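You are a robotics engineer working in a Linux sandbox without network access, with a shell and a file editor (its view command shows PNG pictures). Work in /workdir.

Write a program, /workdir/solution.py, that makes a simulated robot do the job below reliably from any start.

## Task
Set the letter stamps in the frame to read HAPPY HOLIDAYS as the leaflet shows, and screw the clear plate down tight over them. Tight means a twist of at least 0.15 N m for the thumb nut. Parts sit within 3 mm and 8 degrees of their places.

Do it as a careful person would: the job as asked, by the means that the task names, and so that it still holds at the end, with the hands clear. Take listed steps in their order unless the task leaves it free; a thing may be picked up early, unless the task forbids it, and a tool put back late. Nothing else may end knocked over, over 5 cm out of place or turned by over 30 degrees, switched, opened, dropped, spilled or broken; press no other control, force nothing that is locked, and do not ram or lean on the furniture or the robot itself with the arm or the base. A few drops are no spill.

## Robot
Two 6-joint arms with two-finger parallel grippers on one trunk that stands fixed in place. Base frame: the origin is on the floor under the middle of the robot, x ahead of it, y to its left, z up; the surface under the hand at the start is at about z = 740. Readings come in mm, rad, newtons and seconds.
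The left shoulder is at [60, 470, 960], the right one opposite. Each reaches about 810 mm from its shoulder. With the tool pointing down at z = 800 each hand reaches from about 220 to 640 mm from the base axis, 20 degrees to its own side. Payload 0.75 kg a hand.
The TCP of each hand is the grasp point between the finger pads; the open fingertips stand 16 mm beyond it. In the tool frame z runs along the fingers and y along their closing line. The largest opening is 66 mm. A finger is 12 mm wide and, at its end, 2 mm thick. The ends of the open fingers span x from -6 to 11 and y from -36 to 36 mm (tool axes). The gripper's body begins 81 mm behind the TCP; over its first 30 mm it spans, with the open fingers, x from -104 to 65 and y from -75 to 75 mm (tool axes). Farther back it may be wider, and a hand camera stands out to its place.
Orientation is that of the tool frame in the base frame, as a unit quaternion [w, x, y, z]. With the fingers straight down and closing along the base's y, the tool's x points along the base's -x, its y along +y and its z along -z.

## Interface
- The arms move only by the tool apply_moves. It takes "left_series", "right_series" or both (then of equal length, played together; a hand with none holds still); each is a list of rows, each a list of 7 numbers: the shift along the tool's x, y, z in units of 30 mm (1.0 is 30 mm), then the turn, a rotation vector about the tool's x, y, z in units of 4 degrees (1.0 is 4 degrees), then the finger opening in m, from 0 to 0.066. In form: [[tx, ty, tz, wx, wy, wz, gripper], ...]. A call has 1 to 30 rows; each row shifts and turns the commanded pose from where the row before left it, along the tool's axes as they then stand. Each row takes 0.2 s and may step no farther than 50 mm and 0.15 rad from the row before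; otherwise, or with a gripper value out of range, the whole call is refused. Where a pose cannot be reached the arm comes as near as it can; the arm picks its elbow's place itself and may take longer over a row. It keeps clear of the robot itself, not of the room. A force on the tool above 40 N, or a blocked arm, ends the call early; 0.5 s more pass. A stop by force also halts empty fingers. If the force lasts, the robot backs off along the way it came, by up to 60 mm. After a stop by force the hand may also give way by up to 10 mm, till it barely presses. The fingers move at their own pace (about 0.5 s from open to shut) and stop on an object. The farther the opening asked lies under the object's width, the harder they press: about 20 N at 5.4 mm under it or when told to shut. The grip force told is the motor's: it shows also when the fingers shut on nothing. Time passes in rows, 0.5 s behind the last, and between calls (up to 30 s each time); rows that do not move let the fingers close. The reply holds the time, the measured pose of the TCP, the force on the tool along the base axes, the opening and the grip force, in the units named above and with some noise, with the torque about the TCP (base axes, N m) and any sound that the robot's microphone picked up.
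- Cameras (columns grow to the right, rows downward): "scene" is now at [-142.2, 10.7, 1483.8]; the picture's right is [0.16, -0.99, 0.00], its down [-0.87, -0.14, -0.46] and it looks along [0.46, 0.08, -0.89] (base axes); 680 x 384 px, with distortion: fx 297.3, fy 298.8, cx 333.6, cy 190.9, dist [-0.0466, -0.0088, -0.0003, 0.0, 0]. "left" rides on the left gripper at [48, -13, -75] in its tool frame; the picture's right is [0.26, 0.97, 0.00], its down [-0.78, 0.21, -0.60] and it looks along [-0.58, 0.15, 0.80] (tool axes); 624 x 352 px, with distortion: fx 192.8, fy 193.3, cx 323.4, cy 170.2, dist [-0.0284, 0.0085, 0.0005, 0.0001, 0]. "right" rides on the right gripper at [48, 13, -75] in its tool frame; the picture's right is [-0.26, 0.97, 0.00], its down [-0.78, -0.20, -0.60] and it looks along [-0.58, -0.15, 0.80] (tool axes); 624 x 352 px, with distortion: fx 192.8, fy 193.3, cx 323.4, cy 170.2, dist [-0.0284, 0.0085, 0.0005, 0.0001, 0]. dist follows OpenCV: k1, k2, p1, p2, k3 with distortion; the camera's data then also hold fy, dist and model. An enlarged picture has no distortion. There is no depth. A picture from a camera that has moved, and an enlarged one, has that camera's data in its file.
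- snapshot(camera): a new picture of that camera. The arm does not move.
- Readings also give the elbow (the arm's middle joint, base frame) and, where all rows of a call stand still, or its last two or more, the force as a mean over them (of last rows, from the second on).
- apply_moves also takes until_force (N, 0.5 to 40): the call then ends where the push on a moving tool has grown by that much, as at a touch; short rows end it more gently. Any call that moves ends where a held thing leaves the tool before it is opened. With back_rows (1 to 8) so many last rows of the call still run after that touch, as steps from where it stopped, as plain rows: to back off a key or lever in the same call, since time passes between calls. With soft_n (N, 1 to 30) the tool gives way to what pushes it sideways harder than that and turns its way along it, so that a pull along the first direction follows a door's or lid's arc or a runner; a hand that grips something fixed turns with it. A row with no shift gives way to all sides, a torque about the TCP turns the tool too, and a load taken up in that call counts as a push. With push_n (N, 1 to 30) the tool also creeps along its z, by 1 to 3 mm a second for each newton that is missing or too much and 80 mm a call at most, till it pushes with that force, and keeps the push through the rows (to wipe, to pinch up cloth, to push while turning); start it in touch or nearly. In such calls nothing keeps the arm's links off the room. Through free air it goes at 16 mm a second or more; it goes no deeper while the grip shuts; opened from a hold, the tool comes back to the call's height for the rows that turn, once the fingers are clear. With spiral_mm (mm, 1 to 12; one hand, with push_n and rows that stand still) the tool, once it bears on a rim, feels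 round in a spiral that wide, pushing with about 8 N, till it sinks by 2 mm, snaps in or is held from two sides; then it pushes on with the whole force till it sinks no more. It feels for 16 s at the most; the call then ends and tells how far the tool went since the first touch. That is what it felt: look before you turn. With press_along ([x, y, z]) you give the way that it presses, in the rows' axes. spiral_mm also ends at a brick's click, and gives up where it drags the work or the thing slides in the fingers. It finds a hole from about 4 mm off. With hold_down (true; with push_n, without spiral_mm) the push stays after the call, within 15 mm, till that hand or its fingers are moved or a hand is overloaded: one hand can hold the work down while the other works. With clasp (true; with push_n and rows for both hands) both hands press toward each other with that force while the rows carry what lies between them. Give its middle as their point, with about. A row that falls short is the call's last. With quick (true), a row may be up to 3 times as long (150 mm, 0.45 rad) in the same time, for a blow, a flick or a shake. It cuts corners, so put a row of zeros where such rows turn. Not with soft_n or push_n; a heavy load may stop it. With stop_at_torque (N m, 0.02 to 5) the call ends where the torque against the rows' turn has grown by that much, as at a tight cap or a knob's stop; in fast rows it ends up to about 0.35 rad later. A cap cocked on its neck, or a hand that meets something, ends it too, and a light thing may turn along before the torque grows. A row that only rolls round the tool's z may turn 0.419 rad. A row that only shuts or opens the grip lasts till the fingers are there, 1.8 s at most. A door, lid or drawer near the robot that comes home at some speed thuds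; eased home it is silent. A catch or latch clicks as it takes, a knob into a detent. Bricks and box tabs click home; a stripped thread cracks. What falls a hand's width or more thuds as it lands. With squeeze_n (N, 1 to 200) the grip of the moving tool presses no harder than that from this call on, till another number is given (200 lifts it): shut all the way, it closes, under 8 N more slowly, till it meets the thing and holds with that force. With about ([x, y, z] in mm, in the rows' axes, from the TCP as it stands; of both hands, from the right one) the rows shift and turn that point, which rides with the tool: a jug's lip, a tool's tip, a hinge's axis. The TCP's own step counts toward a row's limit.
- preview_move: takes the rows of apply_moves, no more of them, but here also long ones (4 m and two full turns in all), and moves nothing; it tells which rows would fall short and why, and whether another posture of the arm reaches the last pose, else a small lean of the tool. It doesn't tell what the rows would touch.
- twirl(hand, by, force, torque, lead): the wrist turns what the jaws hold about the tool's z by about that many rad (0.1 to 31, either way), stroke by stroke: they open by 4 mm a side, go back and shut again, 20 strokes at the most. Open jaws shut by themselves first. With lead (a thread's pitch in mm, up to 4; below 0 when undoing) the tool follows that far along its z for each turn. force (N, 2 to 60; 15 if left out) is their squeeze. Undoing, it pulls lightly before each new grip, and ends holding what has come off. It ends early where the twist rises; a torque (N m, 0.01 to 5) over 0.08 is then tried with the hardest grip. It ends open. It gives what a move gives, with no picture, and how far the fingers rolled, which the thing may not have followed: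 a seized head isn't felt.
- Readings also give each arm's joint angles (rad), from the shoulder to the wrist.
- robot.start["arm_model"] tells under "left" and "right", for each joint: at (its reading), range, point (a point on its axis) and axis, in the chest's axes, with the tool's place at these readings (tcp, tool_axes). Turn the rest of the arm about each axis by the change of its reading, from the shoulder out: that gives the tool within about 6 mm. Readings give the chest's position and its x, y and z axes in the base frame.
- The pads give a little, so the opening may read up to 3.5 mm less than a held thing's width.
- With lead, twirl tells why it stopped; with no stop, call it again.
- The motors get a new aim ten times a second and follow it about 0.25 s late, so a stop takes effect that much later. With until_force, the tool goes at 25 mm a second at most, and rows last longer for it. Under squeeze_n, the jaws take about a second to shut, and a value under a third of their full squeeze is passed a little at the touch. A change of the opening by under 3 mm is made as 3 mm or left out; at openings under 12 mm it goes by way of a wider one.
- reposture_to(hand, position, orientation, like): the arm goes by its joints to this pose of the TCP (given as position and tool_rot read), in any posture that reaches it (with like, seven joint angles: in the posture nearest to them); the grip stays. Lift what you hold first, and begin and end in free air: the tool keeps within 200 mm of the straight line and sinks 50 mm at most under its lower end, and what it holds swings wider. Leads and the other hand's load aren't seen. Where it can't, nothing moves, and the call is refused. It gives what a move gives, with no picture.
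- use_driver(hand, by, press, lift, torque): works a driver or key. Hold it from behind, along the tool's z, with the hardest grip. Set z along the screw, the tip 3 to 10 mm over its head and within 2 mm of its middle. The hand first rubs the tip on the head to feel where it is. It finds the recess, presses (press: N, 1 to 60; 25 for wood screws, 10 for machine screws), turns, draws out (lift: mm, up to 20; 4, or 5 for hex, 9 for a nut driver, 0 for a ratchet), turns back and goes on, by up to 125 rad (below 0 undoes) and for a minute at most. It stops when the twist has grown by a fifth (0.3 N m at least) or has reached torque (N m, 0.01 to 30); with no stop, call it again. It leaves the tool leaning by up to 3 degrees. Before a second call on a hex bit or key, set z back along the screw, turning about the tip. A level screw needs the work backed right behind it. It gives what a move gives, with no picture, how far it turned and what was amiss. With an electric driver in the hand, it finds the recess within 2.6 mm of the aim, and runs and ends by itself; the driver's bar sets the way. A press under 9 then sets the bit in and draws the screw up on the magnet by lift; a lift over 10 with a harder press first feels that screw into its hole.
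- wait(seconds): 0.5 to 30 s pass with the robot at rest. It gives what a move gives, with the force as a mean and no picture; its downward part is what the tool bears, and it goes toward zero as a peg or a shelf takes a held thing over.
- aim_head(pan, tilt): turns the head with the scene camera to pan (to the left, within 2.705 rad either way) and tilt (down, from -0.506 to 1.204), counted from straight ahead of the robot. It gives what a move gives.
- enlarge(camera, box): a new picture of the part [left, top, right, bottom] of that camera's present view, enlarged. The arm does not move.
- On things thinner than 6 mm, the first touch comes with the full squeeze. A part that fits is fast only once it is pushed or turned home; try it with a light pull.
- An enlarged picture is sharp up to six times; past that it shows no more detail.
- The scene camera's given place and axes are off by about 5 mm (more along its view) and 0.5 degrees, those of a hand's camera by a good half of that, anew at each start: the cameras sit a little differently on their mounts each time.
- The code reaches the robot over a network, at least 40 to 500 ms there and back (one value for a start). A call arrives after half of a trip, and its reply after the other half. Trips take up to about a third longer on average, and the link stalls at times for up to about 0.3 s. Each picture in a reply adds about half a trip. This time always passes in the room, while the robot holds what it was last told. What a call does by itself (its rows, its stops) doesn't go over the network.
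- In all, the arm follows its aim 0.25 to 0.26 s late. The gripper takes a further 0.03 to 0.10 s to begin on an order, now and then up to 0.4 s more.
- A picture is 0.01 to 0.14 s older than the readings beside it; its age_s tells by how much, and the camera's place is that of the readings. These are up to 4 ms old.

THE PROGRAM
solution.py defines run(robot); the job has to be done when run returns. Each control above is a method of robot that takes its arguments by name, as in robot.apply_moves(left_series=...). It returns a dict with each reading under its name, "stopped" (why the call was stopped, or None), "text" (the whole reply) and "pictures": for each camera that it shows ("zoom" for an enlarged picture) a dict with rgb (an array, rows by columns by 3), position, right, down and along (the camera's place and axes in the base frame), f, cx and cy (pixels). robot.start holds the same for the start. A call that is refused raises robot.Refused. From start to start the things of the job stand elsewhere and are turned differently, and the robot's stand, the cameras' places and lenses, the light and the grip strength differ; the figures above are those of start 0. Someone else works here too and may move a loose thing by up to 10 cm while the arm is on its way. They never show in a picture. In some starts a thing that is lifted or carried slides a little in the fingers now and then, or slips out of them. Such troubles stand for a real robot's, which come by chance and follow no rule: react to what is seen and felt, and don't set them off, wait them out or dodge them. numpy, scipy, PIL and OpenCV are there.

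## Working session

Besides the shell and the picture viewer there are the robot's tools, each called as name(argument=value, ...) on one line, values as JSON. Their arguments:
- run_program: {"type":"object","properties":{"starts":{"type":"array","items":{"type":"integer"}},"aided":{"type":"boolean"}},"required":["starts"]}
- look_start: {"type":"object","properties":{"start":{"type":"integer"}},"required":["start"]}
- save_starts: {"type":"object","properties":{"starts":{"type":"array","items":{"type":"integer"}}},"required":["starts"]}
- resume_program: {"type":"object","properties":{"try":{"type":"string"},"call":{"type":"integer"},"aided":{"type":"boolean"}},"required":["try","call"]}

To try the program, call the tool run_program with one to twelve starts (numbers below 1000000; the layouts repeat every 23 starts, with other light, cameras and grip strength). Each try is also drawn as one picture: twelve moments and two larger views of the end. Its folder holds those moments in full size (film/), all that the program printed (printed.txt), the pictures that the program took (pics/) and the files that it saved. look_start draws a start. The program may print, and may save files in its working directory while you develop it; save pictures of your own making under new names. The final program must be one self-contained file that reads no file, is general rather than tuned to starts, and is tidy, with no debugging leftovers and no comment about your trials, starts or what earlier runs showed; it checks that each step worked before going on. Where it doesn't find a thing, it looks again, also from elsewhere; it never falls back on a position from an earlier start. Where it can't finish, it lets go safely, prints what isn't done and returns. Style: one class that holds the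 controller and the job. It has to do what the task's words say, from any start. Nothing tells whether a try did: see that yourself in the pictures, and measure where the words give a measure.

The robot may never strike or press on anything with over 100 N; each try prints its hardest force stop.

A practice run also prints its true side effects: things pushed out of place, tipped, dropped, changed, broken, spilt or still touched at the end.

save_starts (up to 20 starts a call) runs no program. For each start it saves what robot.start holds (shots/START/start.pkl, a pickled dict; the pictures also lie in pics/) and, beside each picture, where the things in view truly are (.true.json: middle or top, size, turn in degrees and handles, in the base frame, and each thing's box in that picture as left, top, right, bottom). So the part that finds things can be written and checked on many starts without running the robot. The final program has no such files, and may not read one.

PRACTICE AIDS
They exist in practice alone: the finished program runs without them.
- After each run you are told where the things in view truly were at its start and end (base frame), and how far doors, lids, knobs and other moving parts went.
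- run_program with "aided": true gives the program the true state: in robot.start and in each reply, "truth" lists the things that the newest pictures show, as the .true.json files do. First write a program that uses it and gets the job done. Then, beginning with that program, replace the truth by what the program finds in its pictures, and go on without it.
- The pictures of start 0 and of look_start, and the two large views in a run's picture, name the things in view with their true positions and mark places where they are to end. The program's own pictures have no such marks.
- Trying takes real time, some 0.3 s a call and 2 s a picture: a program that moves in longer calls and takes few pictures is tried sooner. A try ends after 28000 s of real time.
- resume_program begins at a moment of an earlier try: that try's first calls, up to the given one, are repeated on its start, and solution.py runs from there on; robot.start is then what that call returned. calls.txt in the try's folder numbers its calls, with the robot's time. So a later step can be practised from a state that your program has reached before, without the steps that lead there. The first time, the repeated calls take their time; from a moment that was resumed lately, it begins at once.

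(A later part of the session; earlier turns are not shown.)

```bash
cd /workdir; cat dev/src/20_models.py dev/src/30_vision.py
```

```text
    # ---------------------------------------------------------------- what the things look like
    # grain: finest detail worth matching; halo: margin it hides around itself; rests: how it can lie on a level top;
    # period: turn after which it looks the same; sides: pose and width of each way to close on it; width: the least of those;
    # places: where it may go in the frame; play: how far it may seem off there sideways, in height, in tilt and in turn;
    # descent: the height over its place that it is lined up at, and those that it is then lowered to.

    @staticmethod
    def stamp_model(letter):
        colour, ink, outline = LETTERS[letter]
        marks = [np.array([[*map(float, point.split(",")), 70] for point in part.split()]) / 10
                 for part in outline.split("|")]
        glyph = np.zeros((280, 280), np.uint8)
        cv2.fillPoly(glyph, [np.int32(mark[:, :2] * 20 + 140) for mark in marks], 1)
        glyph = cv2.resize(cv2.GaussianBlur(ink * glyph.astype(float), (0, 0), 5), (40, 40), interpolation=cv2.INTER_AREA)
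        solids = [block(17.6, 17.6, -7.5, 7, bevel=0.5, cut=0.4),
                  solid(oblong(14, 14, -7), oblong(14, 14, -19), oblong(12, 12, -21)), block(11, 11, -23, -21)]
        quarters = turn("z", np.arange(4) * np.pi / 2)
        rests = [shift(z=23), shift(z=7) @ turn("x", np.pi), *(shift(z=9) @ turn("y", np.pi / 2) @ quarters)]
        sides = [(turn("z", k * np.pi / 4), 24.7 if k % 2 else 18.0) for k in range(8)]
        sides += [(shift(z=-8) @ turn("x", way * np.pi / 2), 30.0) for way in (-1, 1)]
        return shape(solids, marks, 1.3, name=f"stamp {letter}", grain=0.7, halo=1.0, colour=colour, glyph=glyph,
                     rests=rests, period=np.pi if letter in "IO" else 2 * np.pi, width=18.0,
                     sides=sides,
                     places=[(x, y, 7) for wanted, x, y in POCKETS if wanted == letter], play=(2, 3.5, 6 * DEG, 6 * DEG),
                     descent=(19, 8, -1.5))

    @staticmethod
    def nut_model():
        wheel = solid(*[ring(radius, z, corners=12) for radius, z in ((12.5, -4.7), (12.8, -4.4), (12.8, 3.8), (11.8, 4.8))],
                      crease=0.8)
        flats = (np.arange(12) + 0.5) * np.pi / 6
        rests = [shift(z=9.2), shift(z=4.8) @ turn("x", np.pi), shift(z=12.4) @ turn("y", np.pi / 2) @ turn("z", flats[0])]
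        collar = [solid(ring(8, -9), ring(8, -4.7)), solid(ring(4.2, -9), ring(4.2, -8.7))]
        return shape([wheel, *collar], [ring(3.3, 4.8, corners=12)], 1.4, collar=shape(collar, [], 1.0, grain=0.7),
                     name="thumb nut", grain=0.7, halo=1.0, colour=(0.28, 0.88, 0.7), rests=rests, period=np.pi / 6,
                     sides=[(turn("z", flat), 24.7) for flat in flats], width=24.7, places=[(x, 0, 32) for x in STUDS],
                     play=(3, 6, 8 * DEG, 16 * DEG), descent=(11, 5, 0))

    @staticmethod
    def plate_model():
        marks = [oblong(226, 66, -13, cut=3.5)] + [ring(4.1, -13, x, corners=10) for x in STUDS]
        return shape([block(89, 15.6, -13, 9, bevel=1.5, cut=1.5)], marks, 3.0, name="clear plate", grain=1.2, halo=1.0,
                     clear=[block(226, 66, -18, -13)], colour=(0.42, 0.38, 0.4), rests=[shift(z=18)], period=np.pi,
                     sides=[(turn("z", way), 16.0) for way in (0, np.pi)], width=16.0, places=[(0, 0, 32)],
                     play=(2.5, 3.5, 2.5 * DEG, 3 * DEG), descent=(19, 8, -1.5))

    @staticmethod
    def frame_model(filled=()):
        heads = [block(17.6, 17.6, -0.5, 14, x, y, bevel=0.5, cut=0.4) for x, y in filled]
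        posts = [solid(ring(radius, low, x), ring(radius, high, x))
                 for x in STUDS for radius, low, high in ((8, 0, 14), (3, 14, 30.5))]
        pockets = [oblong(14.8, 14.8, 0, x, y) for _, x, y in POCKETS]
        return shape([block(230, 90, -12, 0, cut=3.5)] + posts + heads, pockets, 3.0, name="frame", grain=1.2, halo=0.0,
                     rests=[shift(z=17.5)], period=2 * np.pi)

    @staticmethod
    def rack_model():
        holes = [oblong(15, 15, 0, x, y) for x in (-72, -24, 24, 72) for y in (-50, 0, 50)]
        return shape([block(196, 156, -16.5, 0), block(200.5, 162, -23, -16.5)], holes, 5.0, name="rack", grain=2.0, halo=0.0,
                     rests=[shift(z=25)], period=np.pi)

    @staticmethod
    def tray_model():
        rails = [block(10, 90, 0, 11.5, x, 33) for x in (-65, 65)]
        pegs = [block(5, 5, 0, 8, x, -55) for x in (0, 60)]
        return shape([block(220, 160, -7, 0), block(31, 31, 0, 16, -57, -54)] + rails + pegs,
                     [oblong(15, 15, 16, -57, -54)], 5.0, name="tray", grain=2.0, halo=0.0, rests=[shift(z=8)],
                     period=2 * np.pi)

    @staticmethod
    def leaflet_model():
        lean = turn("x", 60 * DEG)
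        strips = [solid(apply(lean, block(424, 20, -3, 0, y=y).points), crease=-1) for y in range(10, 300, 20)]
        panels = [apply(lean, oblong(100, 125, 0, x, 69)) for x in (-150, -50, 50, 150)]
        return shape([solid(apply(lean, block(424, 297, -3, 0, y=148.5).points))], panels, 6.0, name="leaflet", grain=2.5,
                     halo=0.0, bulk=strips, rests=[shift(z=2)], period=2 * np.pi)

    @staticmethod
    def finger_model(gap):
        """Both fingers in the tool frame, at this opening."""
        fingers = []
        for side in (-1, 1):
            tips = np.array([(-1.5, -0.12, 16.35), (8.15, 0.08, 16.9), (-1.5, 1.43, 16.35), (8.15, 1.63, 16.9)])
            slopes = np.array([(-0.373, 0.103, -1), (0.183, 0.103, -1), (-0.373, 0.439, -1), (0.193, 0.439, -1)])
            fingers.append(solid((np.vstack([tips, tips + 65 * slopes]) + [0, gap / 2, 0]) * [1, side, 1]))
        return shape(fingers, [], 1.2, grain=0.7, halo=1.0)

    # ---------------------------------------------------------------- pictures

    @staticmethod
    def camera_pose(picture):
        pose = shift(*picture["position"])
        pose[:3, :3] = Rotation.from_matrix(np.array([picture[axis] for axis in ("right", "down", "along")]).T).as_matrix()
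        return pose

    def zoom(self, camera, pose, points):
        """An enlarged picture that takes in these points, from a camera at this pose."""
        lens = self.robot.start["pictures"][camera]
        size = np.array(lens["rgb"].shape[1::-1])
        local = apply(inv(pose), points)
        rays = np.clip(local[:, :2] / np.maximum(local[:, 2:], 10), -1.8, 1.8)
        rays *= 1 + lens.get("dist", [0])[0] * (rays ** 2).sum(1, keepdims=True)
        pixels = np.clip(rays * lens["f"] + [lens["cx"], lens["cy"]], 0, size)
        half = size * np.clip((np.ptp(pixels, axis=0) / size).max(), 1 / 6, 1) / 2
        middle = np.clip((pixels.min(0) + pixels.max(0)) / 2, half, size - half)
        box = np.round(np.r_[middle - half, middle + half]).astype(int).tolist()
        return self.robot.enlarge(camera=camera, box=box)["pictures"]["zoom"]

    def hand_view(self, arm, points, margin):
        """What a hand's camera sees of these points and so far around them."""
        spread = (points[:, None] + margin * np.vstack([np.eye(3), -np.eye(3)])).reshape(-1, 3)
        picture = self.zoom(arm.name, self.tool(arm) @ arm.mount, spread)
        arm.joints = self.inverse(arm, self.camera_pose(picture) @ inv(arm.told_mount))
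        if arm.held:
            arm.held.pose = self.tool(arm) @ arm.grip
        view = self.view_of(picture, self.tool(arm) @ arm.mount)
        view.fingers = [Bag(model=self.finger_model(self.gap(arm)), pose=self.tool(arm))]
        if arm.cast is not None:
            view.white[:2] = arm.cast
        return view

    def overview(self):
        """The whole table in sharp tiles from the head camera, joined into one picture that looks straight down."""
        for arm in self.arms:
            self.park(arm)
        eye = self.head_error @ self.head
        pose = shift(*eye[:3, 3]) @ turn("z", -np.pi / 2) @ turn("x", np.pi)
        picture = {"f": 1.3 * (eye[2, 3] - TABLE), "cx": 1.3 * (720 - eye[1, 3]), "cy": 1.3 * (900 - eye[0, 3])}
        for x, y in [(x, y) for x in (700, 330) for y in (-540, 540, -180, 180)]:
            tile = self.zoom("scene", eye, oblong(370 if x > 500 else 390, 380, TABLE, x + (15 if x > 500 else 20), y))
            if "rgb" not in picture:
                picture["rgb"] = np.full((930, 1870, 3), np.median(tile["rgb"], (0, 1)), np.uint8)
            lenses = [np.array([[p["f"], 0, p["cx"]], [0, p["f"], p["cy"]], [0, 0, 1]]) for p in (picture, tile)]
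            warp = lenses[0] @ (inv(pose) @ self.head_error @ self.camera_pose(tile))[:3, :3] @ inv(lenses[1])
            cv2.warpPerspective(np.ascontiguousarray(tile["rgb"]), warp, (1870, 930), picture["rgb"], cv2.INTER_LINEAR,
                                cv2.BORDER_TRANSPARENT)
        return self.view_of(picture, pose)

    def view_of(self, picture, pose):
        """A picture without distortion, with its camera's pose and the channels that edges are sought in."""
        red, green, blue = cv2.split(np.log(cv2.GaussianBlur(picture["rgb"].astype(np.float32), (0, 0), 0.7) + 25))
        channels = cv2.merge([(red + green + blue) / 3, 1.6 * (red - green), 0.8 * (red + green) - 1.6 * blue])
        tones = self.tones(picture["rgb"][::6, ::6]).reshape(-1, 3)
        pale = tones[(norm(tones[:, :2], axis=1) < 0.25) & (tones[:, 2] > 4.3)]
        white = np.median(pale, 0) if len(pale) > 50 else np.array([0, 0, 5.0])
        return Bag(rgb=picture["rgb"], channels=channels, white=white, pose=pose, fingers=[], f=picture["f"],
                   centre=np.array([picture["cx"], picture["cy"]]), size=np.array(picture["rgb"].shape[1::-1]))

    @staticmethod
    def tones(rgb):
        red, green, blue = np.moveaxis(np.log(rgb + np.float32(8)), -1, 0)
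        return np.stack([red - green, (red + green) / 2 - blue, np.maximum(np.maximum(red, green), blue)], -1)

    def likeness(self, view, rgb, colour):
        """How well pixels agree with a colour, from 0 to 1, allowing for shade and glare."""
        tones, hue = self.tones(rgb) - view.white, np.array(colour[:2])
        depth = tones[..., :2] @ hue / (hue @ hue)
        aside = tones[..., :2] @ [hue[1], -hue[0]] / norm(hue) / (0.06 + 0.13 * norm(hue))
        faded = np.maximum(abs(depth - 1) - 0.3, 0) / 0.25
        shaded = np.maximum(abs(tones[..., 2] - np.log(colour[2])) - 0.55, 0) / 0.4
        return np.exp(-aside ** 2 - faded ** 2 - shaded ** 2)

    @staticmethod
    def project(view, points):
        local = apply(inv(view.pose), points)
        return view.f * local[:, :2] / np.maximum(local[:, 2:], 1.0) + view.centre

    @staticmethod
    def cast(view, pixel, height):
        """Where the ray through a pixel meets a level plane."""
        ray = view.pose[:3, :3] @ np.r_[(pixel - view.centre) / view.f, 1.0]
        return view.pose[:3, 3] + ray * (height - view.pose[2, 3]) / min(ray[2], -1e-3)

    @staticmethod
    def sample(image, pixels):
        pixels = pixels.astype(np.float32)
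        return cv2.remap(image, pixels[..., 0], pixels[..., 1], cv2.INTER_LINEAR, borderMode=cv2.BORDER_REPLICATE)

    @staticmethod
    def screened(points, eye, body, margin):
        """Which points a convex body, grown by the margin, hides from the eye."""
        start = points @ body.planes[:, :3].T + body.planes[:, 3] - margin
        slope = (eye - points) @ body.planes[:, :3].T
        crossing = -start / np.where(abs(slope) < 1e-9, 1e-9, slope)
        enter = np.where(slope < 0, crossing, 0.0).max(1)
        return np.maximum(enter, 0.0) < np.where(slope >= 0, crossing, 1.0).min(1)

    def in_sight(self, view, model, pose, points, others):
        """Which points of a thing lie in the picture, hidden neither by itself nor by the other things."""
        eye = view.pose[:3, 3]
        world = apply(pose, points)
        pixels = self.project(view, world)
        seen = ((pixels > 4) & (pixels < view.size - 5)).all(1)
        for body in model.solids:
            seen &= ~self.screened(points, apply(inv(pose), eye)[0], body, -0.1)
        for other in others:
            back = inv(other.pose)
            for body in other.model.solids:
                seen &= ~self.screened(apply(back, world), apply(back, eye)[0], body, other.model.halo)
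        return seen

    def outline(self, view, model, pose, others):
        """The visible edge samples of a thing: their places on it, their pixels and their normals in the picture."""
        rays = apply(inv(pose), view.pose[:3, 3]) - model.points
        left, right = (rays * model.left).sum(1) > 0, (rays * model.right).sum(1) > 0
        shown = np.flatnonzero((left ^ right) | (left & model.sharp))
        shown = shown[self.in_sight(view, model, pose, model.points[shown], others)]
        points = model.points[shown]
        pixels = self.project(view, apply(pose, points))
        along = self.project(view, apply(pose, points + 0.1 * model.tangents[shown])) - pixels
        return points, pixels, along[:, ::-1] * [1, -1] / (norm(along, axis=1, keepdims=True) + 1e-9)

    def edge_offsets(self, view, pixels, normals, reach):
        """How far along each normal the picture has an edge, and whether it has one within reach."""
        steps = np.arange(-reach - 1.5, reach + 1.6, 0.5)
        lines = pixels[:, None] + normals[:, None] * steps[:, None]
        side = (normals[:, ::-1] * [1, -1])[:, None]
        profile = sum(self.sample(view.channels, lines + k * side) for k in (-1.5, 0, 1.5)) / 3
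        slope, steps = norm(profile[:, 4:] - profile[:, :-4], axis=2), steps[2:-2]
        before, here, after = slope[:, :-2], slope[:, 1:-1], slope[:, 2:]
        merit = np.sqrt(here) * (1 - 0.6 * (steps[1:-1] / reach) ** 2) * ((here >= before) & (here > after))
        best = np.arange(len(pixels)), merit.argmax(1)
        fraction = (before[best] - after[best]) / np.minimum(before[best] - 2 * here[best] + after[best], -1e-9)
        return steps[1:-1][best[1]] + 0.25 * np.clip(fraction, -2, 2), (merit[best] > 0) & (here[best] > 0.035)

    def fit(self, view, model, pose, others, slack):
        """Refine a pose on the edges. Slack is how far it may stray, as shifts and turns in the base axes.

        Returns the pose and the share of its visible edges that the picture bears out.
        """
        prior, support = pose, 0.0
        for reach_mm in np.array([2.5, 1.8, 1.2, 0.8, 0.5, 0.4]) * model.grain:
            points, pixels, normals = self.outline(view, model, pose, others)
            if len(points) < 12:
                return pose, 0.0
            world = apply(pose, points)
            scale = view.f / apply(inv(view.pose), world)[:, 2]
            reach = max(2.0, reach_mm * np.median(scale))
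            misses, found = self.edge_offsets(view, pixels, normals, reach)
            slant = (normals * (pixels - view.centre)).sum(1) / view.f
            push = (np.c_[normals, -slant] * scale[:, None]) @ view.pose[:3, :3].T
            rows, misses = np.c_[push, np.cross(world - pose[:3, 3], push)][found], misses[found]
            strayed = np.r_[pose[:3, 3] - prior[:3, 3], to_vector(pose @ inv(prior))[3:]]
            step = np.zeros(6)
            for width in (0.6, 0.4, 0.3, 0.3):
                weights = 1 / (1 + ((misses - rows @ step) / (width * reach)) ** 2) ** 2 / (0.5 * reach) ** 2
                step = np.linalg.solve(rows.T * weights @ rows + np.diag(slack ** -2),
                                       rows.T * weights @ misses - strayed / slack ** 2)
            pose = shift(*pose[:3, 3]) @ from_vector(step) @ shift(*-pose[:3, 3]) @ pose
            support = np.exp(-((misses - rows @ step) / (0.5 * reach)) ** 2).sum() / len(points)
        return pose, support

    def search(self, view, model, guesses, radius, others, coarse=1):
        """Slide guessed poses across the picture by up to the radius. Returns (merit, guess, shift), best first."""
        depth = apply(inv(view.pose), guesses[0][:3, 3])[0, 2]
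        if depth < 20:
            return []
        grain = model.grain * coarse
        zoom, slide = depth / view.f / grain, int(radius / grain) + 1
        outlines = [[part[::coarse] for part in self.outline(view, model, guess, others)[1:]] for guess in guesses]
        pixels = np.vstack([pixels for pixels, _ in outlines]) * zoom
        if len(pixels) == 0:
            return []
        corner = np.floor(pixels.min(0)) - slide - 2
        size = (np.ceil(pixels.max(0)) - corner + slide + 3).astype(int)
        smooth = cv2.blur(view.channels, (int(0.5 / zoom) * 2 + 1,) * 2) if zoom < 0.5 else view.channels
        patch = cv2.warpAffine(smooth, np.c_[np.eye(2) * zoom, -corner], tuple(size), borderMode=cv2.BORDER_REPLICATE)
        across, down = cv2.Sobel(patch, -1, 1, 0) / 4, cv2.Sobel(patch, -1, 0, 1) / 4
        power = (across ** 2 + down ** 2).sum(2) + 1e-9
        strength = power / (power + 0.1 ** 2)
        maps = []
        for angle in np.arange(8) * np.pi / 8:
            share = ((across * np.float32(np.cos(angle)) + down * np.float32(np.sin(angle))) ** 2).sum(2) / power
            response = strength * share ** 4
            maps.append((response + cv2.dilate(response, np.ones((3, 3)))) / 2)
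        results = []
        for guess, (pixels, normals) in zip(guesses, outlines):
            if len(pixels) < 12:
                continue
            bins = np.round(np.arctan2(normals[:, 1], normals[:, 0]) * 8 / np.pi).astype(int) % 8
            merit = np.zeros((2 * slide + 1,) * 2, np.float32)
            for (u, v), k in zip(np.round(pixels * zoom - corner).astype(int), bins):
                merit += maps[k][v - slide:v + slide + 1, u - slide:u + slide + 1]
            v, u = np.unravel_index(merit.argmax(), merit.shape)
            moved = view.pose[:3, :2] @ (np.array([u, v]) - slide) * grain
            results.append((merit.max() / (len(pixels) + 8), guess, moved))
        return sorted(results, key=lambda result: -result[0])

    def read_letter(self, view, model, pose, others):
        """How well the top face matches the letter in each quarter turn, and how much that counts. None if hidden."""
        steps = (np.arange(40) - 19.5) * 0.35
        face = np.stack([*np.meshgrid(steps, steps), np.full((40, 40), 7.0)], -1).reshape(-1, 3)
        eye = apply(inv(pose), view.pose[:3, 3])[0] - [0, 0, 7]
        seen = self.in_sight(view, model, pose, face, others)
        if eye[2] < 0.2 * norm(eye) or seen.mean() < 0.6:
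            return None
        shade = self.sample(view.channels, self.project(view, apply(pose, face[seen]))[None])[0, :, 0]
        matches = [np.corrcoef(shade, np.rot90(model.glyph, -k).ravel()[seen])[0, 1] for k in range(4)]
        return np.nan_to_num(matches), min(view.f * eye[2] / (eye @ eye), 5.0) ** 2

    def colour_score(self, view, points, colour):
        """How well the picture has a colour at these points. From close by, glare does not count against it."""
        rgb = self.sample(view.rgb, self.project(view, points)[None])
        glare = (rgb.max(-1) > 240) * bool(view.fingers)
        return min(1.0, 0.2 + 1.6 * np.maximum(self.likeness(view, rgb, colour), 0.45 * glare).mean())

    def match(self, view, model, guesses, radius, others, slack, coarse=1):
        """The best sighting near these guesses: its pose, a score from 0 to 1 and what its letter tells."""
        best = Bag(score=0.0)
        for _, guess, moved in self.search(view, model, guesses, radius, others, coarse)[:3 + len(guesses) // 200]:
            if coarse > 1:
                near = shift(*moved) @ guess @ turn("z", np.linspace(-2, 2, 5) * DEG)
                _, guess, moved = (self.search(view, model, near, 8, others) or [(0, guess, moved)])[0]
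            ray = guess[:3, 3] + moved - view.pose[:3, 3]
            pose = shift(*moved - ray * (moved * ray @ slack[:3] ** -2) / (ray * ray @ slack[:3] ** -2)) @ guess
            pose, score = self.fit(view, model, pose, others, slack)
            votes = np.zeros(4)
            if model.colour and score > 0:
                skin = model.solids[0].skin
                skin = skin[self.in_sight(view, model, pose, skin, others)]
                score *= self.colour_score(view, apply(pose, skin), model.colour) if len(skin) else 0.0
            if model.glyph is not None and score > 0:
                matches, weight = self.read_letter(view, model, pose, others) or (np.full(4, 0.6), 0.0)
                score *= min(1.0, 0.4 + 0.75 * matches.max())
                votes = (matches - matches.max()) * weight
            if score > best.score:
                best = Bag(score=score, pose=pose, votes=votes)
        return best
```

```bash
cd /workdir; cat dev/src/40_survey.py
```

```text
    # ---------------------------------------------------------------- finding the things

    def around(self, view, point, radius, but=None):
        """The known things that may hide something at this point from the view, and the hand that took it."""
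        eye, found = view.pose[:3, 3], []
        for thing in self.things:
            if thing is not but and thing.pose is not None:
                share = np.clip((thing.pose[:3, 3] - point) @ (eye - point) / norm(eye - point) ** 2, 0, 1)
                if norm(point + share * (eye - point) - thing.pose[:3, 3]) < radius + thing.model.radius:
                    found.append(thing)
        return found + view.fingers

    def floor(self, point, sunk=False):
        """The height that a thing rests at here; a sunk one hangs by its head in a hole of the rack or the frame."""
        for fixture in (self.frame, self.rack, self.tray):
            if fixture.pose is not None:
                local = apply(inv(fixture.pose), [point[0], point[1], fixture.pose[2, 3]])[0]
                if (abs(local[:2]) < fixture.model.solids[0].points[:, :2].max(0)).all():
                    return fixture.pose[2, 3] - (16 if sunk and fixture is not self.tray else 0)
        return TABLE

    def find_fixture(self, view, thing):
        """Look for the frame, the rack, the tray or the leaflet all over the overview."""
        middle, radius, headings = (480, 0), 420, np.arange(0, thing.model.period, 3 * DEG)
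        if thing is self.leaflet:
            middle, radius, headings = (700, 0), 250, np.arange(-130, -50, 2) * DEG
        elif any(part.seat is not None for part in self.parts) and thing is self.frame:
            headings = heading(thing.last) + np.arange(-81, 82, 3) * DEG
        guesses = shift(*middle, TABLE) @ turn("z", headings) @ thing.model.rests[0]
        sighting = self.match(view, thing.model, guesses, radius, [], FLAT, coarse=2)
        if sighting.score > 0.35:
            self.adopt(thing, sighting)

    def colour_spots(self, view, thing):
        """Pixels where a patch of a part's colour stands out that no known thing accounts for, the clearest first."""
        size = view.f / (view.pose[2, 3] - TABLE) * 2.5
        small = cv2.resize(view.rgb, None, fx=1 / size, fy=1 / size, interpolation=cv2.INTER_AREA)
        alike = self.likeness(view, small, thing.model.colour).astype(np.float32)
        spots = cv2.GaussianBlur(alike, (0, 0), 2.5)
        if thing is not self.plate:
            spots -= 0.7 * cv2.GaussianBlur(alike, (0, 0), 8)
        rows, columns = np.nonzero((spots >= cv2.dilate(spots, np.ones((7, 7)))) & (spots > 0.1))
        pixels = []
        for pixel in (np.c_[columns, rows][np.argsort(-spots[rows, columns])] + 0.5) * size - 0.5:
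            point = self.cast(view, pixel, TABLE + 20)
            ends = np.array([self.cast(view, pixel, self.floor(point) + 5), view.pose[:3, 3]])
            others = [(apply(inv(other.pose), ends), other.model.solids[0]) for other in self.around(view, point, 15, thing)]
            if (STAND_FRONT < point[0] < TABLE_END and abs(point[1]) < TABLE_SIDE
                    and not any(self.screened(ends[:1], ends[1], body, 0)[0] for ends, body in others)):
                pixels.append(pixel)
        return pixels

    def find_part(self, view, thing):
        """Look for a stamp, a nut or the plate all over the overview, upright first."""
        model, best, spots = thing.model, Bag(score=0.0), self.colour_spots(view, thing)[:8]
        headings = np.arange(0, model.period, min(10 * DEG, 5 / model.radius))
        for rests in (model.rests[:1], model.rests[1:]):
            for pixel in spots:
                point = self.cast(view, pixel, TABLE + 20)
                others = self.around(view, point, model.radius, thing)
                for rest in rests:
                    sunk = model.glyph is not None and rest is model.rests[0]
                    floor = self.floor(point, sunk) + (12 if thing is self.plate and self.floor(point) > TABLE else 0)
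                    x, y, _ = self.cast(view, pixel, floor + rest[2, 3])
                    turns = headings if abs(rest[2, 2]) > 0.5 else np.arange(0, 2 * np.pi, 10 * DEG)
                    sighting = self.match(view, model, shift(x, y, floor) @ turn("z", turns) @ rest,
                                          6 + model.radius / 3, others, LEVEL)
                    if sighting.score > best.score:
                        best = sighting
                if best.score > 0.65:
                    break
            if best.score > 0.55:
                break
        if best.score > 0.33:
            self.adopt(thing, best)

    def seek(self, thing):
        """Look for a lost part with the hands' cameras, from where it was last seen outward."""
        start = WORK_PLACE if thing.last is None else thing.last[:2, 3]
        for x, y in [start, *SEEK_PLACES[np.argsort(norm(SEEK_PLACES - start, axis=1))]]:
            arm = self.nearer_arm(y)
            for pose in self.viewpoints(arm, (x, y, TABLE), 2):
                self.travel(arm, pose)
                wide = self.hand_view(arm, oblong(260, 260, TABLE, x, y), 0)
                for pixel in self.colour_spots(wide, thing)[:2]:
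                    point = self.cast(wide, pixel, self.floor(self.cast(wide, pixel, TABLE + 20)) + 20)
                    thing.pose = shift(*point)
                    if self.inspect(self.hand_view(arm, point[None], thing.model.radius + 20), thing, 12, 0.5):
                        return
                    thing.pose = None

    def nearer_arm(self, y):
        return self.arms[int(y < 0)]

    def adopt(self, thing, sighting):
        """Take over a sighting, turned to the quarter in which the letter has read best so far."""
        same = thing.pose is not None and apart(thing.pose, sighting.pose)[1] < 30 * DEG
        thing.votes = thing.votes * same + sighting.votes
        quarter = int(np.argmax(thing.votes + [0.03, 0, 0, 0]))
        thing.pose, thing.votes = sighting.pose @ turn("z", quarter * np.pi / 2), np.roll(thing.votes, -quarter)
        if thing is self.frame:
            for part in self.parts:
                if part.seat is not None:
                    part.pose = thing.pose @ part.seat

    def survey(self):
        """Check with the head camera that all things are where they were, and find those that are not."""
        view = self.overview()
        for thing in self.fixtures:
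            if thing.pose is None or not self.confirm(view, thing):
                self.lose(thing)
                self.find_fixture(view, thing)
        for part in self.parts:
            covered = part.seat is not None and self.plate.seat is not None
            if part.pose is not None and not covered and not self.holder(part) and not self.confirm(view, part):
                self.lose(part)
        for part in sorted(self.parts, key=lambda part: part.model.name in ("stamp I", "stamp Y", "thumb nut")):
            if part.pose is None and part.misses < 2:
                self.find_part(view, part)

    def confirm(self, view, thing):
        others = self.around(view, thing.pose[:3, 3], thing.model.radius + 8, thing)
        sighting = self.match(view, thing.model, thing.pose[None], 8, others, FLAT)
        return sighting.score > 0.35 and apart(sighting.pose, thing.pose)[0] < 7

    def level(self, thing):
        """The pose of a fixture, set flat on the table."""
        return shift(*thing.pose[:2, 3], TABLE) @ turn("z", heading(thing.pose)) @ thing.model.rests[0]

    @staticmethod
    def tumbles(model, limit):
        """All spins of a part about its axis, with that axis tipped every way by up to the limit."""
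        step = min(15 * DEG, 7 / model.radius)
        tilts, ways = np.transpose([(tilt, way) for tilt in np.linspace(0, limit, round(limit / step / 1.3) + 1)
                                    for way in np.linspace(0, 2 * np.pi, int(4.8 * np.sin(tilt) / step) + 2)[1:]])
        tips = turn("z", ways) @ turn("x", tilts) @ turn("z", -ways)
        return (tips[:, None] @ turn("z", np.arange(0, model.period, step))).reshape(-1, 4, 4)

    def measure(self, view, thing, trials, others, least, enough=0.55, model=None):
        """Match a thing from ever wider trials of guesses, radius and slack. True if it is found."""
        best = Bag(score=0.0)
        for guesses, radius, slack in trials:
            sighting = self.match(view, model or thing.model, guesses, radius, others, slack)
            if sighting.score > best.score + 0.08:
                best = sighting
            if best.score > enough:
                break
        if best.score > least:
            self.adopt(thing, best)
        return best.score > least

    def inspect(self, view, thing, radius, least=0.4):
        """Measure a resting part in a hand's view. False if it is not near where it was thought to be."""
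        model, middle = thing.model, shift(*thing.pose[:3, 3])
        spins = turn("z", np.arange(-4, 5) * min(5 * DEG, 3 / model.radius))
        trials = [(middle @ spins @ inv(middle) @ thing.pose, radius, RESTING),
                  *((thing.pose @ self.tumbles(model, limit * DEG), radius + 4, FREE)
                    for limit in ((0, 14) if thing is self.plate else (20, 180)))]
        others = self.around(view, middle[:3, 3], model.radius + radius, thing)
        found = self.measure(view, thing, trials, others, least)
        if found and model.collar and thing.seat is None:
            self.check_collar(view, thing, others)
        return found

    def check_collar(self, view, nut, others):
        """A nut's outline is the same either way up: turn its pose over if the collar shows on the other side."""
        wheel = Bag(model=Bag(solids=nut.model.solids[:1], halo=-0.1), pose=nut.pose @ turn("x", np.pi))
        if self.fit(view, nut.model.collar, wheel.pose, others + [wheel], FREE / 15)[1] > 0.43:
            nut.pose = wheel.pose

    def inspect_frame(self, view, near, radius):
        """Measure the frame, with the stamps that are set in it, in a hand's view of a point along it."""
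        spins = turn("z", np.linspace(-1, 1, 2 * int(radius / 4) + 1) * radius / 2 * DEG)
        guesses = self.level(self.frame) @ shift(near) @ spins @ shift(-near)
        model = self.frame_model([stamp.seat[:2, 3] for stamp in self.stamps if stamp.seat is not None])
        others = [other for other in self.around(view, self.frame.pose[:3, 3], 130, self.frame)
                  if other.model.glyph is None or other.seat is None]
        slack = np.sqrt(FLAT * LEVEL)
        trials = [(guesses, radius, slack), (self.level(self.frame)[None], 0, slack), (guesses, radius + 8, slack)]
        if not self.measure(view, self.frame, trials, others, 0.4, 0.75, model):
            self.lose(self.frame)
        self.check(self.frame.pose is not None, "the frame is not where it was")

    def inspect_grip(self, view, arm):
        """Measure in a hand's view how the held part sits in its fingers. False if it is not to be seen."""
        thing, pads = arm.held, shift(3, 0, 13)
        swings = turn("y", np.arange(-45, 46, 1.5 if thing is self.plate else 5) * DEG)
        trials = [(thing.pose[None], 3, FREE), (self.tool(arm) @ pads @ swings @ inv(pads) @ arm.grip, 8, FREE),
                  (thing.pose @ self.tumbles(thing.model, 0 if thing is self.plate else 40 * DEG), 8, FREE)]
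        seen = self.measure(view, thing, trials, view.fingers, 0.35)
        arm.grip = inv(self.tool(arm)) @ thing.pose
        return seen

    # ---------------------------------------------------------------- calibration

    def calibrate_mount(self, arm):
        """Find where a hand's camera truly sits and what cast it has, from its picture of the fingers over the table."""
        arm.gap, arm.cast = 66.0, None
        self.travel(arm, shift(340, 230 * arm.side, 1000) @ turn("y", np.pi))
        view = self.hand_view(arm, apply(self.tool(arm), oblong(20, 80, 5)), 12)
        fingers = view.fingers[0]
        slack = np.array([5, 5, 5, 0.002, 0.002, 0.002])
        depths = shift(*np.outer(view.pose[:3, 2], [-5, -2.5, 0, 2.5, 5]))
        sighting = self.match(view, fingers.model, depths @ fingers.pose, 8, [], slack)
        self.check(sighting.score > 0.3, f"the {arm.name} hand's camera does not see its fingers")
        arm.mount, arm.cast = inv(sighting.pose) @ view.pose, view.white[:2]

    def viewpoints(self, arm, point, count):
        """Well spread tool poses from which a hand's camera has a point on the table in view."""
        yaw, lean, aside, distance = np.reshape(np.meshgrid(
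            np.arange(-180, 180, 20) * DEG, np.array([-20, 0, 20, 35]) * DEG, np.array([15, 30]) * DEG, [210, 300]), (4, -1))
        poses = (shift(*point) @ turn("z", yaw) @ turn("y", np.pi - lean)
                 @ shift(distance * np.sin(aside) - 48, 0, 75 - distance * np.cos(aside)))
        joints = self.solve(arm, poses)
        room = self.headroom(self.ground().wide, poses, self.hand_points(66))
        usable = self.within(joints, -0.15) & (room > 50) & (poses[:, 2, 3] > TABLE + 110)
        poses, joints, lean = poses[usable], joints[usable] * [3, 2, 1, 1, 1, 1], lean[usable]
        chosen = list(np.argsort(abs(joints[:, 5]) + abs(lean))[:1])
        while len(chosen) < min(count, len(poses)):
            chosen.append(norm(joints[:, None] - joints[chosen], axis=2).min(1).argmax())
        return poses[sorted(chosen, key=lambda i: joints[i, 5])]

    def calibrate_arms(self):
        """Find each joint's offset, and where the fixtures truly stand, from many looks at them."""
        fixtures, looks = [self.frame, self.rack, self.tray], []
        for i, arm in enumerate(self.arms):
            for k, thing in enumerate(fixtures):
                if thing.pose is None or (k > 0 and thing.pose[1, 3] * arm.side < 0):
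                    continue
                for pose in self.viewpoints(arm, thing.pose[:3, 3], 2 if k else 5):
                    self.travel(arm, pose)
                    view = self.hand_view(arm, apply(thing.pose, thing.model.corners), 25)
                    guesses = self.level(thing) @ turn("z", np.arange(-8, 9, 2) * DEG)
                    sighting = self.match(view, thing.model, guesses, 45, view.fingers, FREE * 3)
                    if sighting.score > 0.4:
                        pose, _ = self.fit(view, thing.model, sighting.pose, view.fingers, FREE * 3)
                        looks.append((i, k, arm.joints, inv(self.tool(arm)) @ pose))
            self.check(sum(look[0] == i for look in looks) > 3, f"the {arm.name} hand's camera does not see the frame")
        guesses = np.array([np.eye(4) if thing.pose is None else self.level(thing) for thing in fixtures])

        def unpack(x):
            skews = [shift(z=15) @ from_vector(v * np.repeat([0.7, 0.005], 3)) @ shift(z=-15) for v in x[12:24].reshape(2, 6)]
            places = shift(12 * x[24:27], 12 * x[27:30], x[30:33] * [0.3, 1, 1]) @ guesses @ turn("z", x[33:] * DEG)
            return x[:12].reshape(2, 6) * JOINT_ERROR, skews, places

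        def misses(x):
            offsets, skews, places = unpack(x)
            errors = [to_vector(inv(places[k]) @ self.forward(self.arms[i], joints + offsets[i]) @ skews[i] @ seen)
                      / np.repeat([0.8, 0.003], 3) / (2 if k else 1) for i, k, joints, seen in looks]
            return np.r_[np.ravel(errors), x]

        offsets, skews, places = unpack(least_squares(misses, np.zeros(36), loss="soft_l1").x)
        for arm, offset, skew in zip(self.arms, offsets, skews):
            arm.offsets, arm.mount = offset, skew @ arm.mount
        self.calibrate_head([(fixtures[k], places[k]) for k in {look[1] for look in looks}])

    def calibrate_head(self, places):
        """Correct the head camera's pose so that it sees things where the hands have found them, and set them there."""
        seen = np.vstack([apply(inv(self.head) @ thing.pose, oblong(200, 100, 0)) for thing, _ in places])
        found = np.vstack([apply(inv(self.head) @ place, oblong(200, 100, 0)) for _, place in places])
        slack = np.array([6, 6, 9, 0.01, 0.01, 0.01])

        def misses(x):
            moved = apply(inv(from_vector(x * slack)), found)
            return np.r_[(moved[:, :2] / moved[:, 2:] * seen[:, 2:] - seen[:, :2]).ravel() / 1.5, x]

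        self.head_error = self.head @ from_vector(least_squares(misses, np.zeros(6)).x * slack) @ inv(self.head)
        for thing, place in places:
            thing.pose = place

    def prepare(self):
        """Calibrate the cameras and the arms, and find all things."""
        self.robot.aim_head(pan=0.0, tilt=0.9)
        self.head = self.camera_pose(self.robot.snapshot(camera="scene")["pictures"]["scene"])
        self.head_error = np.eye(4)
        for thing in self.things:
            vars(thing).update(vars(self.make_thing(thing.model)))
        for arm in self.arms:
            self.anchor(arm)
        for arm in self.arms:
            self.calibrate_mount(arm)
        view = self.overview()
        for thing in self.fixtures:
            self.find_fixture(view, thing)
        self.check(self.frame.pose is not None, "the frame is not to be seen")
        self.calibrate_arms()
        places = [(thing, thing.pose) for thing in self.fixtures[:3] if thing.pose is not None]
        self.lose(self.leaflet)
        self.survey()
        self.check(all(thing.pose is None or apart(thing.pose, place)[0] < 12 for thing, place in places),
                   "things were moved meanwhile")
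```

```bash
cd /workdir; cat dev/src/50_plan.py dev/src/70_job.py
```

```text
    # ---------------------------------------------------------------- planning

    @staticmethod
    def pinch(lean, depth, aside=3.2):
        """The tool on a point, leaning about its closing line, with the fingertips so far beyond the point.

        The middle of the pads lies aside of the axis that the tool rolls about.
        """
        return turn("y", np.pi - lean) @ shift(-aside, 0, depth - 16.5)

    def grasps(self, model):
        """The tool poses on a part that take it by its sides, how wide it is there, and what each costs."""
        sides, leans, depths = np.reshape(np.meshgrid(
            np.arange(len(model.sides)), np.arange(-180, 180, 10) * DEG, [3.5, 0.5, -2.5]), (3, -1))
        ways, widths = (np.array(column)[sides.astype(int)] for column in zip(*model.sides))
        poses = ways @ self.pinch(leans, depths, 0.0 if model is self.nuts[0].model else 3.2)
        return poses, widths, (3.5 - depths) ** 2 / 9 + widths - model.width

    def strain(self, arm, poses, ground, width, steepest=STEEPEST):
        """What it costs to open the hand around this width at each pose: infinite out of reach, or where it would touch."""
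        lean = np.arccos(np.clip(-poses[..., 2, 2], -1, 1))
        usable = (lean < steepest) & (abs(poses[..., 2, 1]) < 0.4)
        usable[usable] = self.within(self.solve(arm, poses[usable]))
        poses, points = poses[usable], self.finger_points(np.broadcast_to(width, usable.shape)[usable] + 10)
        joints = self.solve(arm, poses)
        margins = np.minimum(joints - JOINT_LOW, JOINT_HIGH - joints) / [0.3, 0.1, 0.4, 0.4, 0.35, 0.2]
        fingers, beside = (self.headroom(heights, poses, points) for heights in (ground.tight, ground.wide))
        body = self.headroom(ground.wide, poses, self.body_points())
        cost = ((lean[usable] / 0.6) ** 2 + 3 * (np.maximum(1 - margins, 0) ** 2).sum(-1) + np.maximum(3 - fingers, 0)
                + np.clip(-beside / 6, 0, 1) + np.maximum(15 - body, 0) / 4)
        costs = np.full(usable.shape, np.inf)
        costs[usable] = np.where((fingers > -0.5) & (body > 0), cost, np.inf)
        return costs

    @staticmethod
    def distances(taken):
        """For each cell of the map, how far off the nearest taken cell is."""
        return cv2.distanceTransform(np.uint8(~taken), cv2.DIST_L2, 5) * MAP_CELL

    def stops(self, thing, rests, places, keep_clear=(), room=15):
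        """Poses for a part on the free patches of table nearest to some places, with room around it."""
        taken = self.ground(thing).heights > TABLE
        taken[tuple(self.cells(np.reshape(keep_clear, (-1, 3))).T)] = True
        spots = np.reshape(np.meshgrid(np.arange(240, 560, 10), np.arange(-480, 490, 10)), (2, -1)).T
        spots = spots[self.distances(taken)[tuple(self.cells(spots).T)] > thing.model.radius + room]
        spots = np.unique(spots[norm(spots[:, None] - places, axis=2).argsort(0)[:1].ravel()], axis=0)
        poses = [shift(*spot, TABLE) @ turn("z", angle) @ rest for spot in spots for rest in rests
                 for angle in np.arange(0, 2 * np.pi, 15 * DEG)]
        return np.reshape(poses, (-1, 4, 4))

    def holder(self, thing):
        return next((arm for arm in self.arms if arm.held is thing), None)

    def plan(self, thing, goals):
        """The next step on the cheapest way of a part to one of its goals, by way of the table where need be.

        For a resting part that is an arm and a grasp, for a held part a pose to put it at. None if there is no way.
        At a goal the part is held by its narrow sides, and best so that the hand's camera sees it from the side.
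        As a last resort, a resting part is taken askew.
        """
        model, ground, holder = thing.model, self.ground(thing), self.holder(thing)
        grasps, widths, prices = self.grasps(model)
        for rests, skews, enough in (([], [0], REGRASP_COST + 1), (model.rests[:1], [0], np.inf),
                                     (model.rests, [0, -0.4, 0.4], np.inf)):
            poses = np.vstack([goals, self.stops(thing, rests, STOP_PLACES)])
            final = np.arange(len(poses)) < len(goals)
            limits = np.where(final[:, None] & (widths > model.width), 0, STEEPEST)
            costs = np.array([self.strain(arm, poses[:, None] @ grasps, ground, widths, limits) for arm in self.arms])
            costs[:, final] += self.overlook(goals[:, None] @ grasps)
            values = np.where(final, 0, np.inf)
            for _ in range(4):
                onward = (costs + values[:, None]).min(1) + prices
                values = np.minimum(values, (costs + onward[:, None]).min((0, 2)) + REGRASP_COST)
            if holder:
                tools = poses @ inv(holder.grip)
                limits = np.where(final & (self.gap(holder) > model.width + 2), 0, STEEPEST + 0.1)
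                totals = values + self.strain(holder, tools, ground, self.gap(holder), limits) + final * self.overlook(tools)
                step = Bag(arm=holder, pose=poses[totals.argmin()], final=final[totals.argmin()])
            else:
                middle, extra = shift(*thing.pose[:3, 3]), 12 * np.abs(skews)[:, None]
                tools = (middle @ turn("z", skews) @ inv(middle) @ thing.pose)[:, None] @ grasps
                totals = onward[:, None] + extra + [self.strain(arm, tools, ground, widths + extra)
                                                    + np.minimum(2 * apart(self.tool(arm), tools)[1] + arm.parked, 1)
                                                    for arm in self.arms]
                i, j, k = np.unravel_index(totals.argmin(), totals.shape)
                step = Bag(arm=self.arms[i], pose=tools[j, k], width=widths[k] + extra[j, 0], cost=totals.min())
            if totals.min() < enough:
                return step
        return None

    @staticmethod
    def overlook(tools):
        """What it costs that the hand leans so that its camera sees only the top of the part in it."""
        return 30 * np.maximum(tools[..., 2, 0] - 0.1, 0)

    @staticmethod
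    def off_work_place(poses):
        """How far each pose of the frame is from those that it is best worked on in."""
        across = abs(wrap(heading(poses) - np.pi / 2, np.pi))
        return norm(np.maximum(abs(poses[..., :2, 3] - WORK_PLACE) - [8, 12], 0), axis=-1) + 150 * np.maximum(across - 0.1, 0)

    @staticmethod
    def trails():
        """How the frame follows a post that is drawn along: each post, and its poses after each step in each direction."""
        posts, bearings = np.reshape(np.meshgrid(STUDS, np.arange(24) * np.pi / 12), (2, -1))
        step, axle = 15.0, 80.0
        half_turn = turn("z", step / 2 * np.sign(posts) * np.sin(bearings) / (abs(posts) + axle))
        trails = [half_turn @ shift(step * np.cos(bearings), step * np.sin(bearings) * axle / (abs(posts) + axle)) @ half_turn]
        for _ in range(13):
            trails.append(trails[-1] @ trails[0])
        return posts, np.stack(trails, 1)

    def plan_haul(self):
        """A way for the frame to its work place, as stages of a post to draw and the poses that the frame passes."""
        posts, trails = self.trails()
        rim = np.vstack([np.linspace(a, b, 12) for a, b in zip(oblong(230, 90, 0), np.roll(oblong(230, 90, 0), 1, 0))])
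        maps = [self.distances(self.heights(things) > TABLE) for things in (self.fixtures[1:], self.loose_parts())]
        least = min(15.0, maps[0][tuple(self.cells(apply(self.frame.pose, rim)).T)].min() - 2)
        shoulders = np.array([arm.shoulder[:2, 3] for arm in self.arms])[:, None, None, None]
        beam, finished = [Bag(pose=self.level(self.frame), cost=0.0, stages=[])], []
        for _ in range(5):
            starts = np.array([way.pose for way in beam])
            poses = np.concatenate([np.broadcast_to(starts[:, None, None], (len(beam), len(posts), 1, 4, 4)),
                                    starts[:, None, None] @ trails], 2)
            cells = self.cells(apply(poses, rim))
            fixed, parts = (distance[cells[..., 0], cells[..., 1]].min(-1) for distance in maps)
            hands = (poses @ shift(posts[:, None]))[..., :2, 3]
            reached = (norm(hands - shoulders, axis=-1) < 625) & (hands[..., 0] > STAND_FRONT + 55)
            usable = np.logical_and.accumulate((fixed > least) & reached, -1).any(0)
            usable[..., 1:] &= abs(heading(trails)) < 50 * DEG
            tolls = 15 + np.maximum(25 - fixed, 0) + np.maximum(20 - parts, 0)
            costs = np.array([way.cost for way in beam])[:, None, None] + 100 + np.cumsum(tolls, -1)
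            off = self.off_work_place(poses)
            merits = np.where(usable, costs + 6 * off, np.inf)
            merits[..., 0] = np.inf
            order = np.argsort(merits, None)[:np.isfinite(merits).sum()]
            places = np.c_[poses[..., :2, 3].reshape(-1, 2) / 20, heading(poses).ravel() / 0.15].round()
            order = order[np.sort(np.unique(places[order], axis=0, return_index=True)[1])][:70]
            beam = [Bag(pose=poses[i, j, k], cost=costs[i, j, k], off=off[i, j, k],
                        stages=beam[i].stages + [(posts[j], poses[i, j, :k + 1])])
                    for i, j, k in zip(*np.unravel_index(order, merits.shape))]
            finished += beam
            if not beam:
                break
        return min(finished, key=lambda way: way.cost + 40 * way.off).stages if finished else []

    # ---------------------------------------------------------------- the job

    def find_lost(self):
        """Look for what is missing, with the head camera and then from elsewhere with the hands."""
        for _ in range(3):
            lost = [thing for thing in [self.frame] + self.parts if thing.pose is None]
            if not lost:
                return
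            self.survey()
            for part in self.parts:
                if part.pose is None:
                    self.seek(part)
        raise LookupError(f"the {lost[0].model.name} is not to be found")

    def recover(self, afresh):
        """Get the hands clear after a step has gone wrong. To start afresh, they also put down what they hold."""
        for arm in self.arms:
            if not arm.parked and self.tool(arm)[2, 3] < TABLE + 100:
                self.rise(arm, 20) if arm.held else self.let_go(arm)
        if afresh:
            self.free_hands()

    def attempt(self, step, *arguments):
        """Do a step, and try again where it goes wrong, unless the arms keep running into something."""
        for tries in range(14):
            try:
                if tries:
                    self.recover(afresh=tries % 4 == 0)
                if step != self.prepare:
                    self.find_lost()
                return step(*arguments)
            except (RuntimeError, self.robot.Refused) as error:
                trouble = error
            if self.bumps > 3:
                break
        raise trouble

    def withdraw(self):
        """Put down what is held and take both hands away, as far as that can be done."""
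        for step, argument in [(self.recover, True), (self.recover, True), *((self.park, arm) for arm in self.arms)]:
            with suppress(RuntimeError, self.robot.Refused):
                step(argument)

    def do_job(self):
        """The stamps in the leaflet's order, a look that all still sit, then the plate and both nuts."""
        stamps = [([stamp for stamp in self.stamps if stamp.model.name[-1] == letter], (x, y, 7)) for letter, x, y in POCKETS]
        plate, studs = ([self.plate], self.plate.model.places[0]), self.nuts[0].model.places
        try:
            self.attempt(self.prepare)
            self.attempt(self.haul_frame, 12)
            for stamp in stamps:
                self.attempt(self.set_part, *stamp)
            self.attempt(self.survey)
            for part in [*stamps, plate]:
                self.attempt(self.set_part, *part)
            for stud in studs:
                self.attempt(self.screw_on, stud)
            print("Done. Twist on the nuts:", ", ".join(f"{twist:.2f} N m" for twist in self.twists.values()))
        except (RuntimeError, LookupError, self.robot.Refused) as trouble:
            undone = [parts[0].model.name for parts, place in [*stamps, plate] if not self.seated_at(place)]
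            undone += ["thumb nut" for stud in studs if stud not in self.twists]
            print(f"Stopped, as {trouble}. Not done: {', '.join(undone)}.")
        finally:
            self.withdraw()


def run(robot):
    StampSetter(robot).do_job()
```

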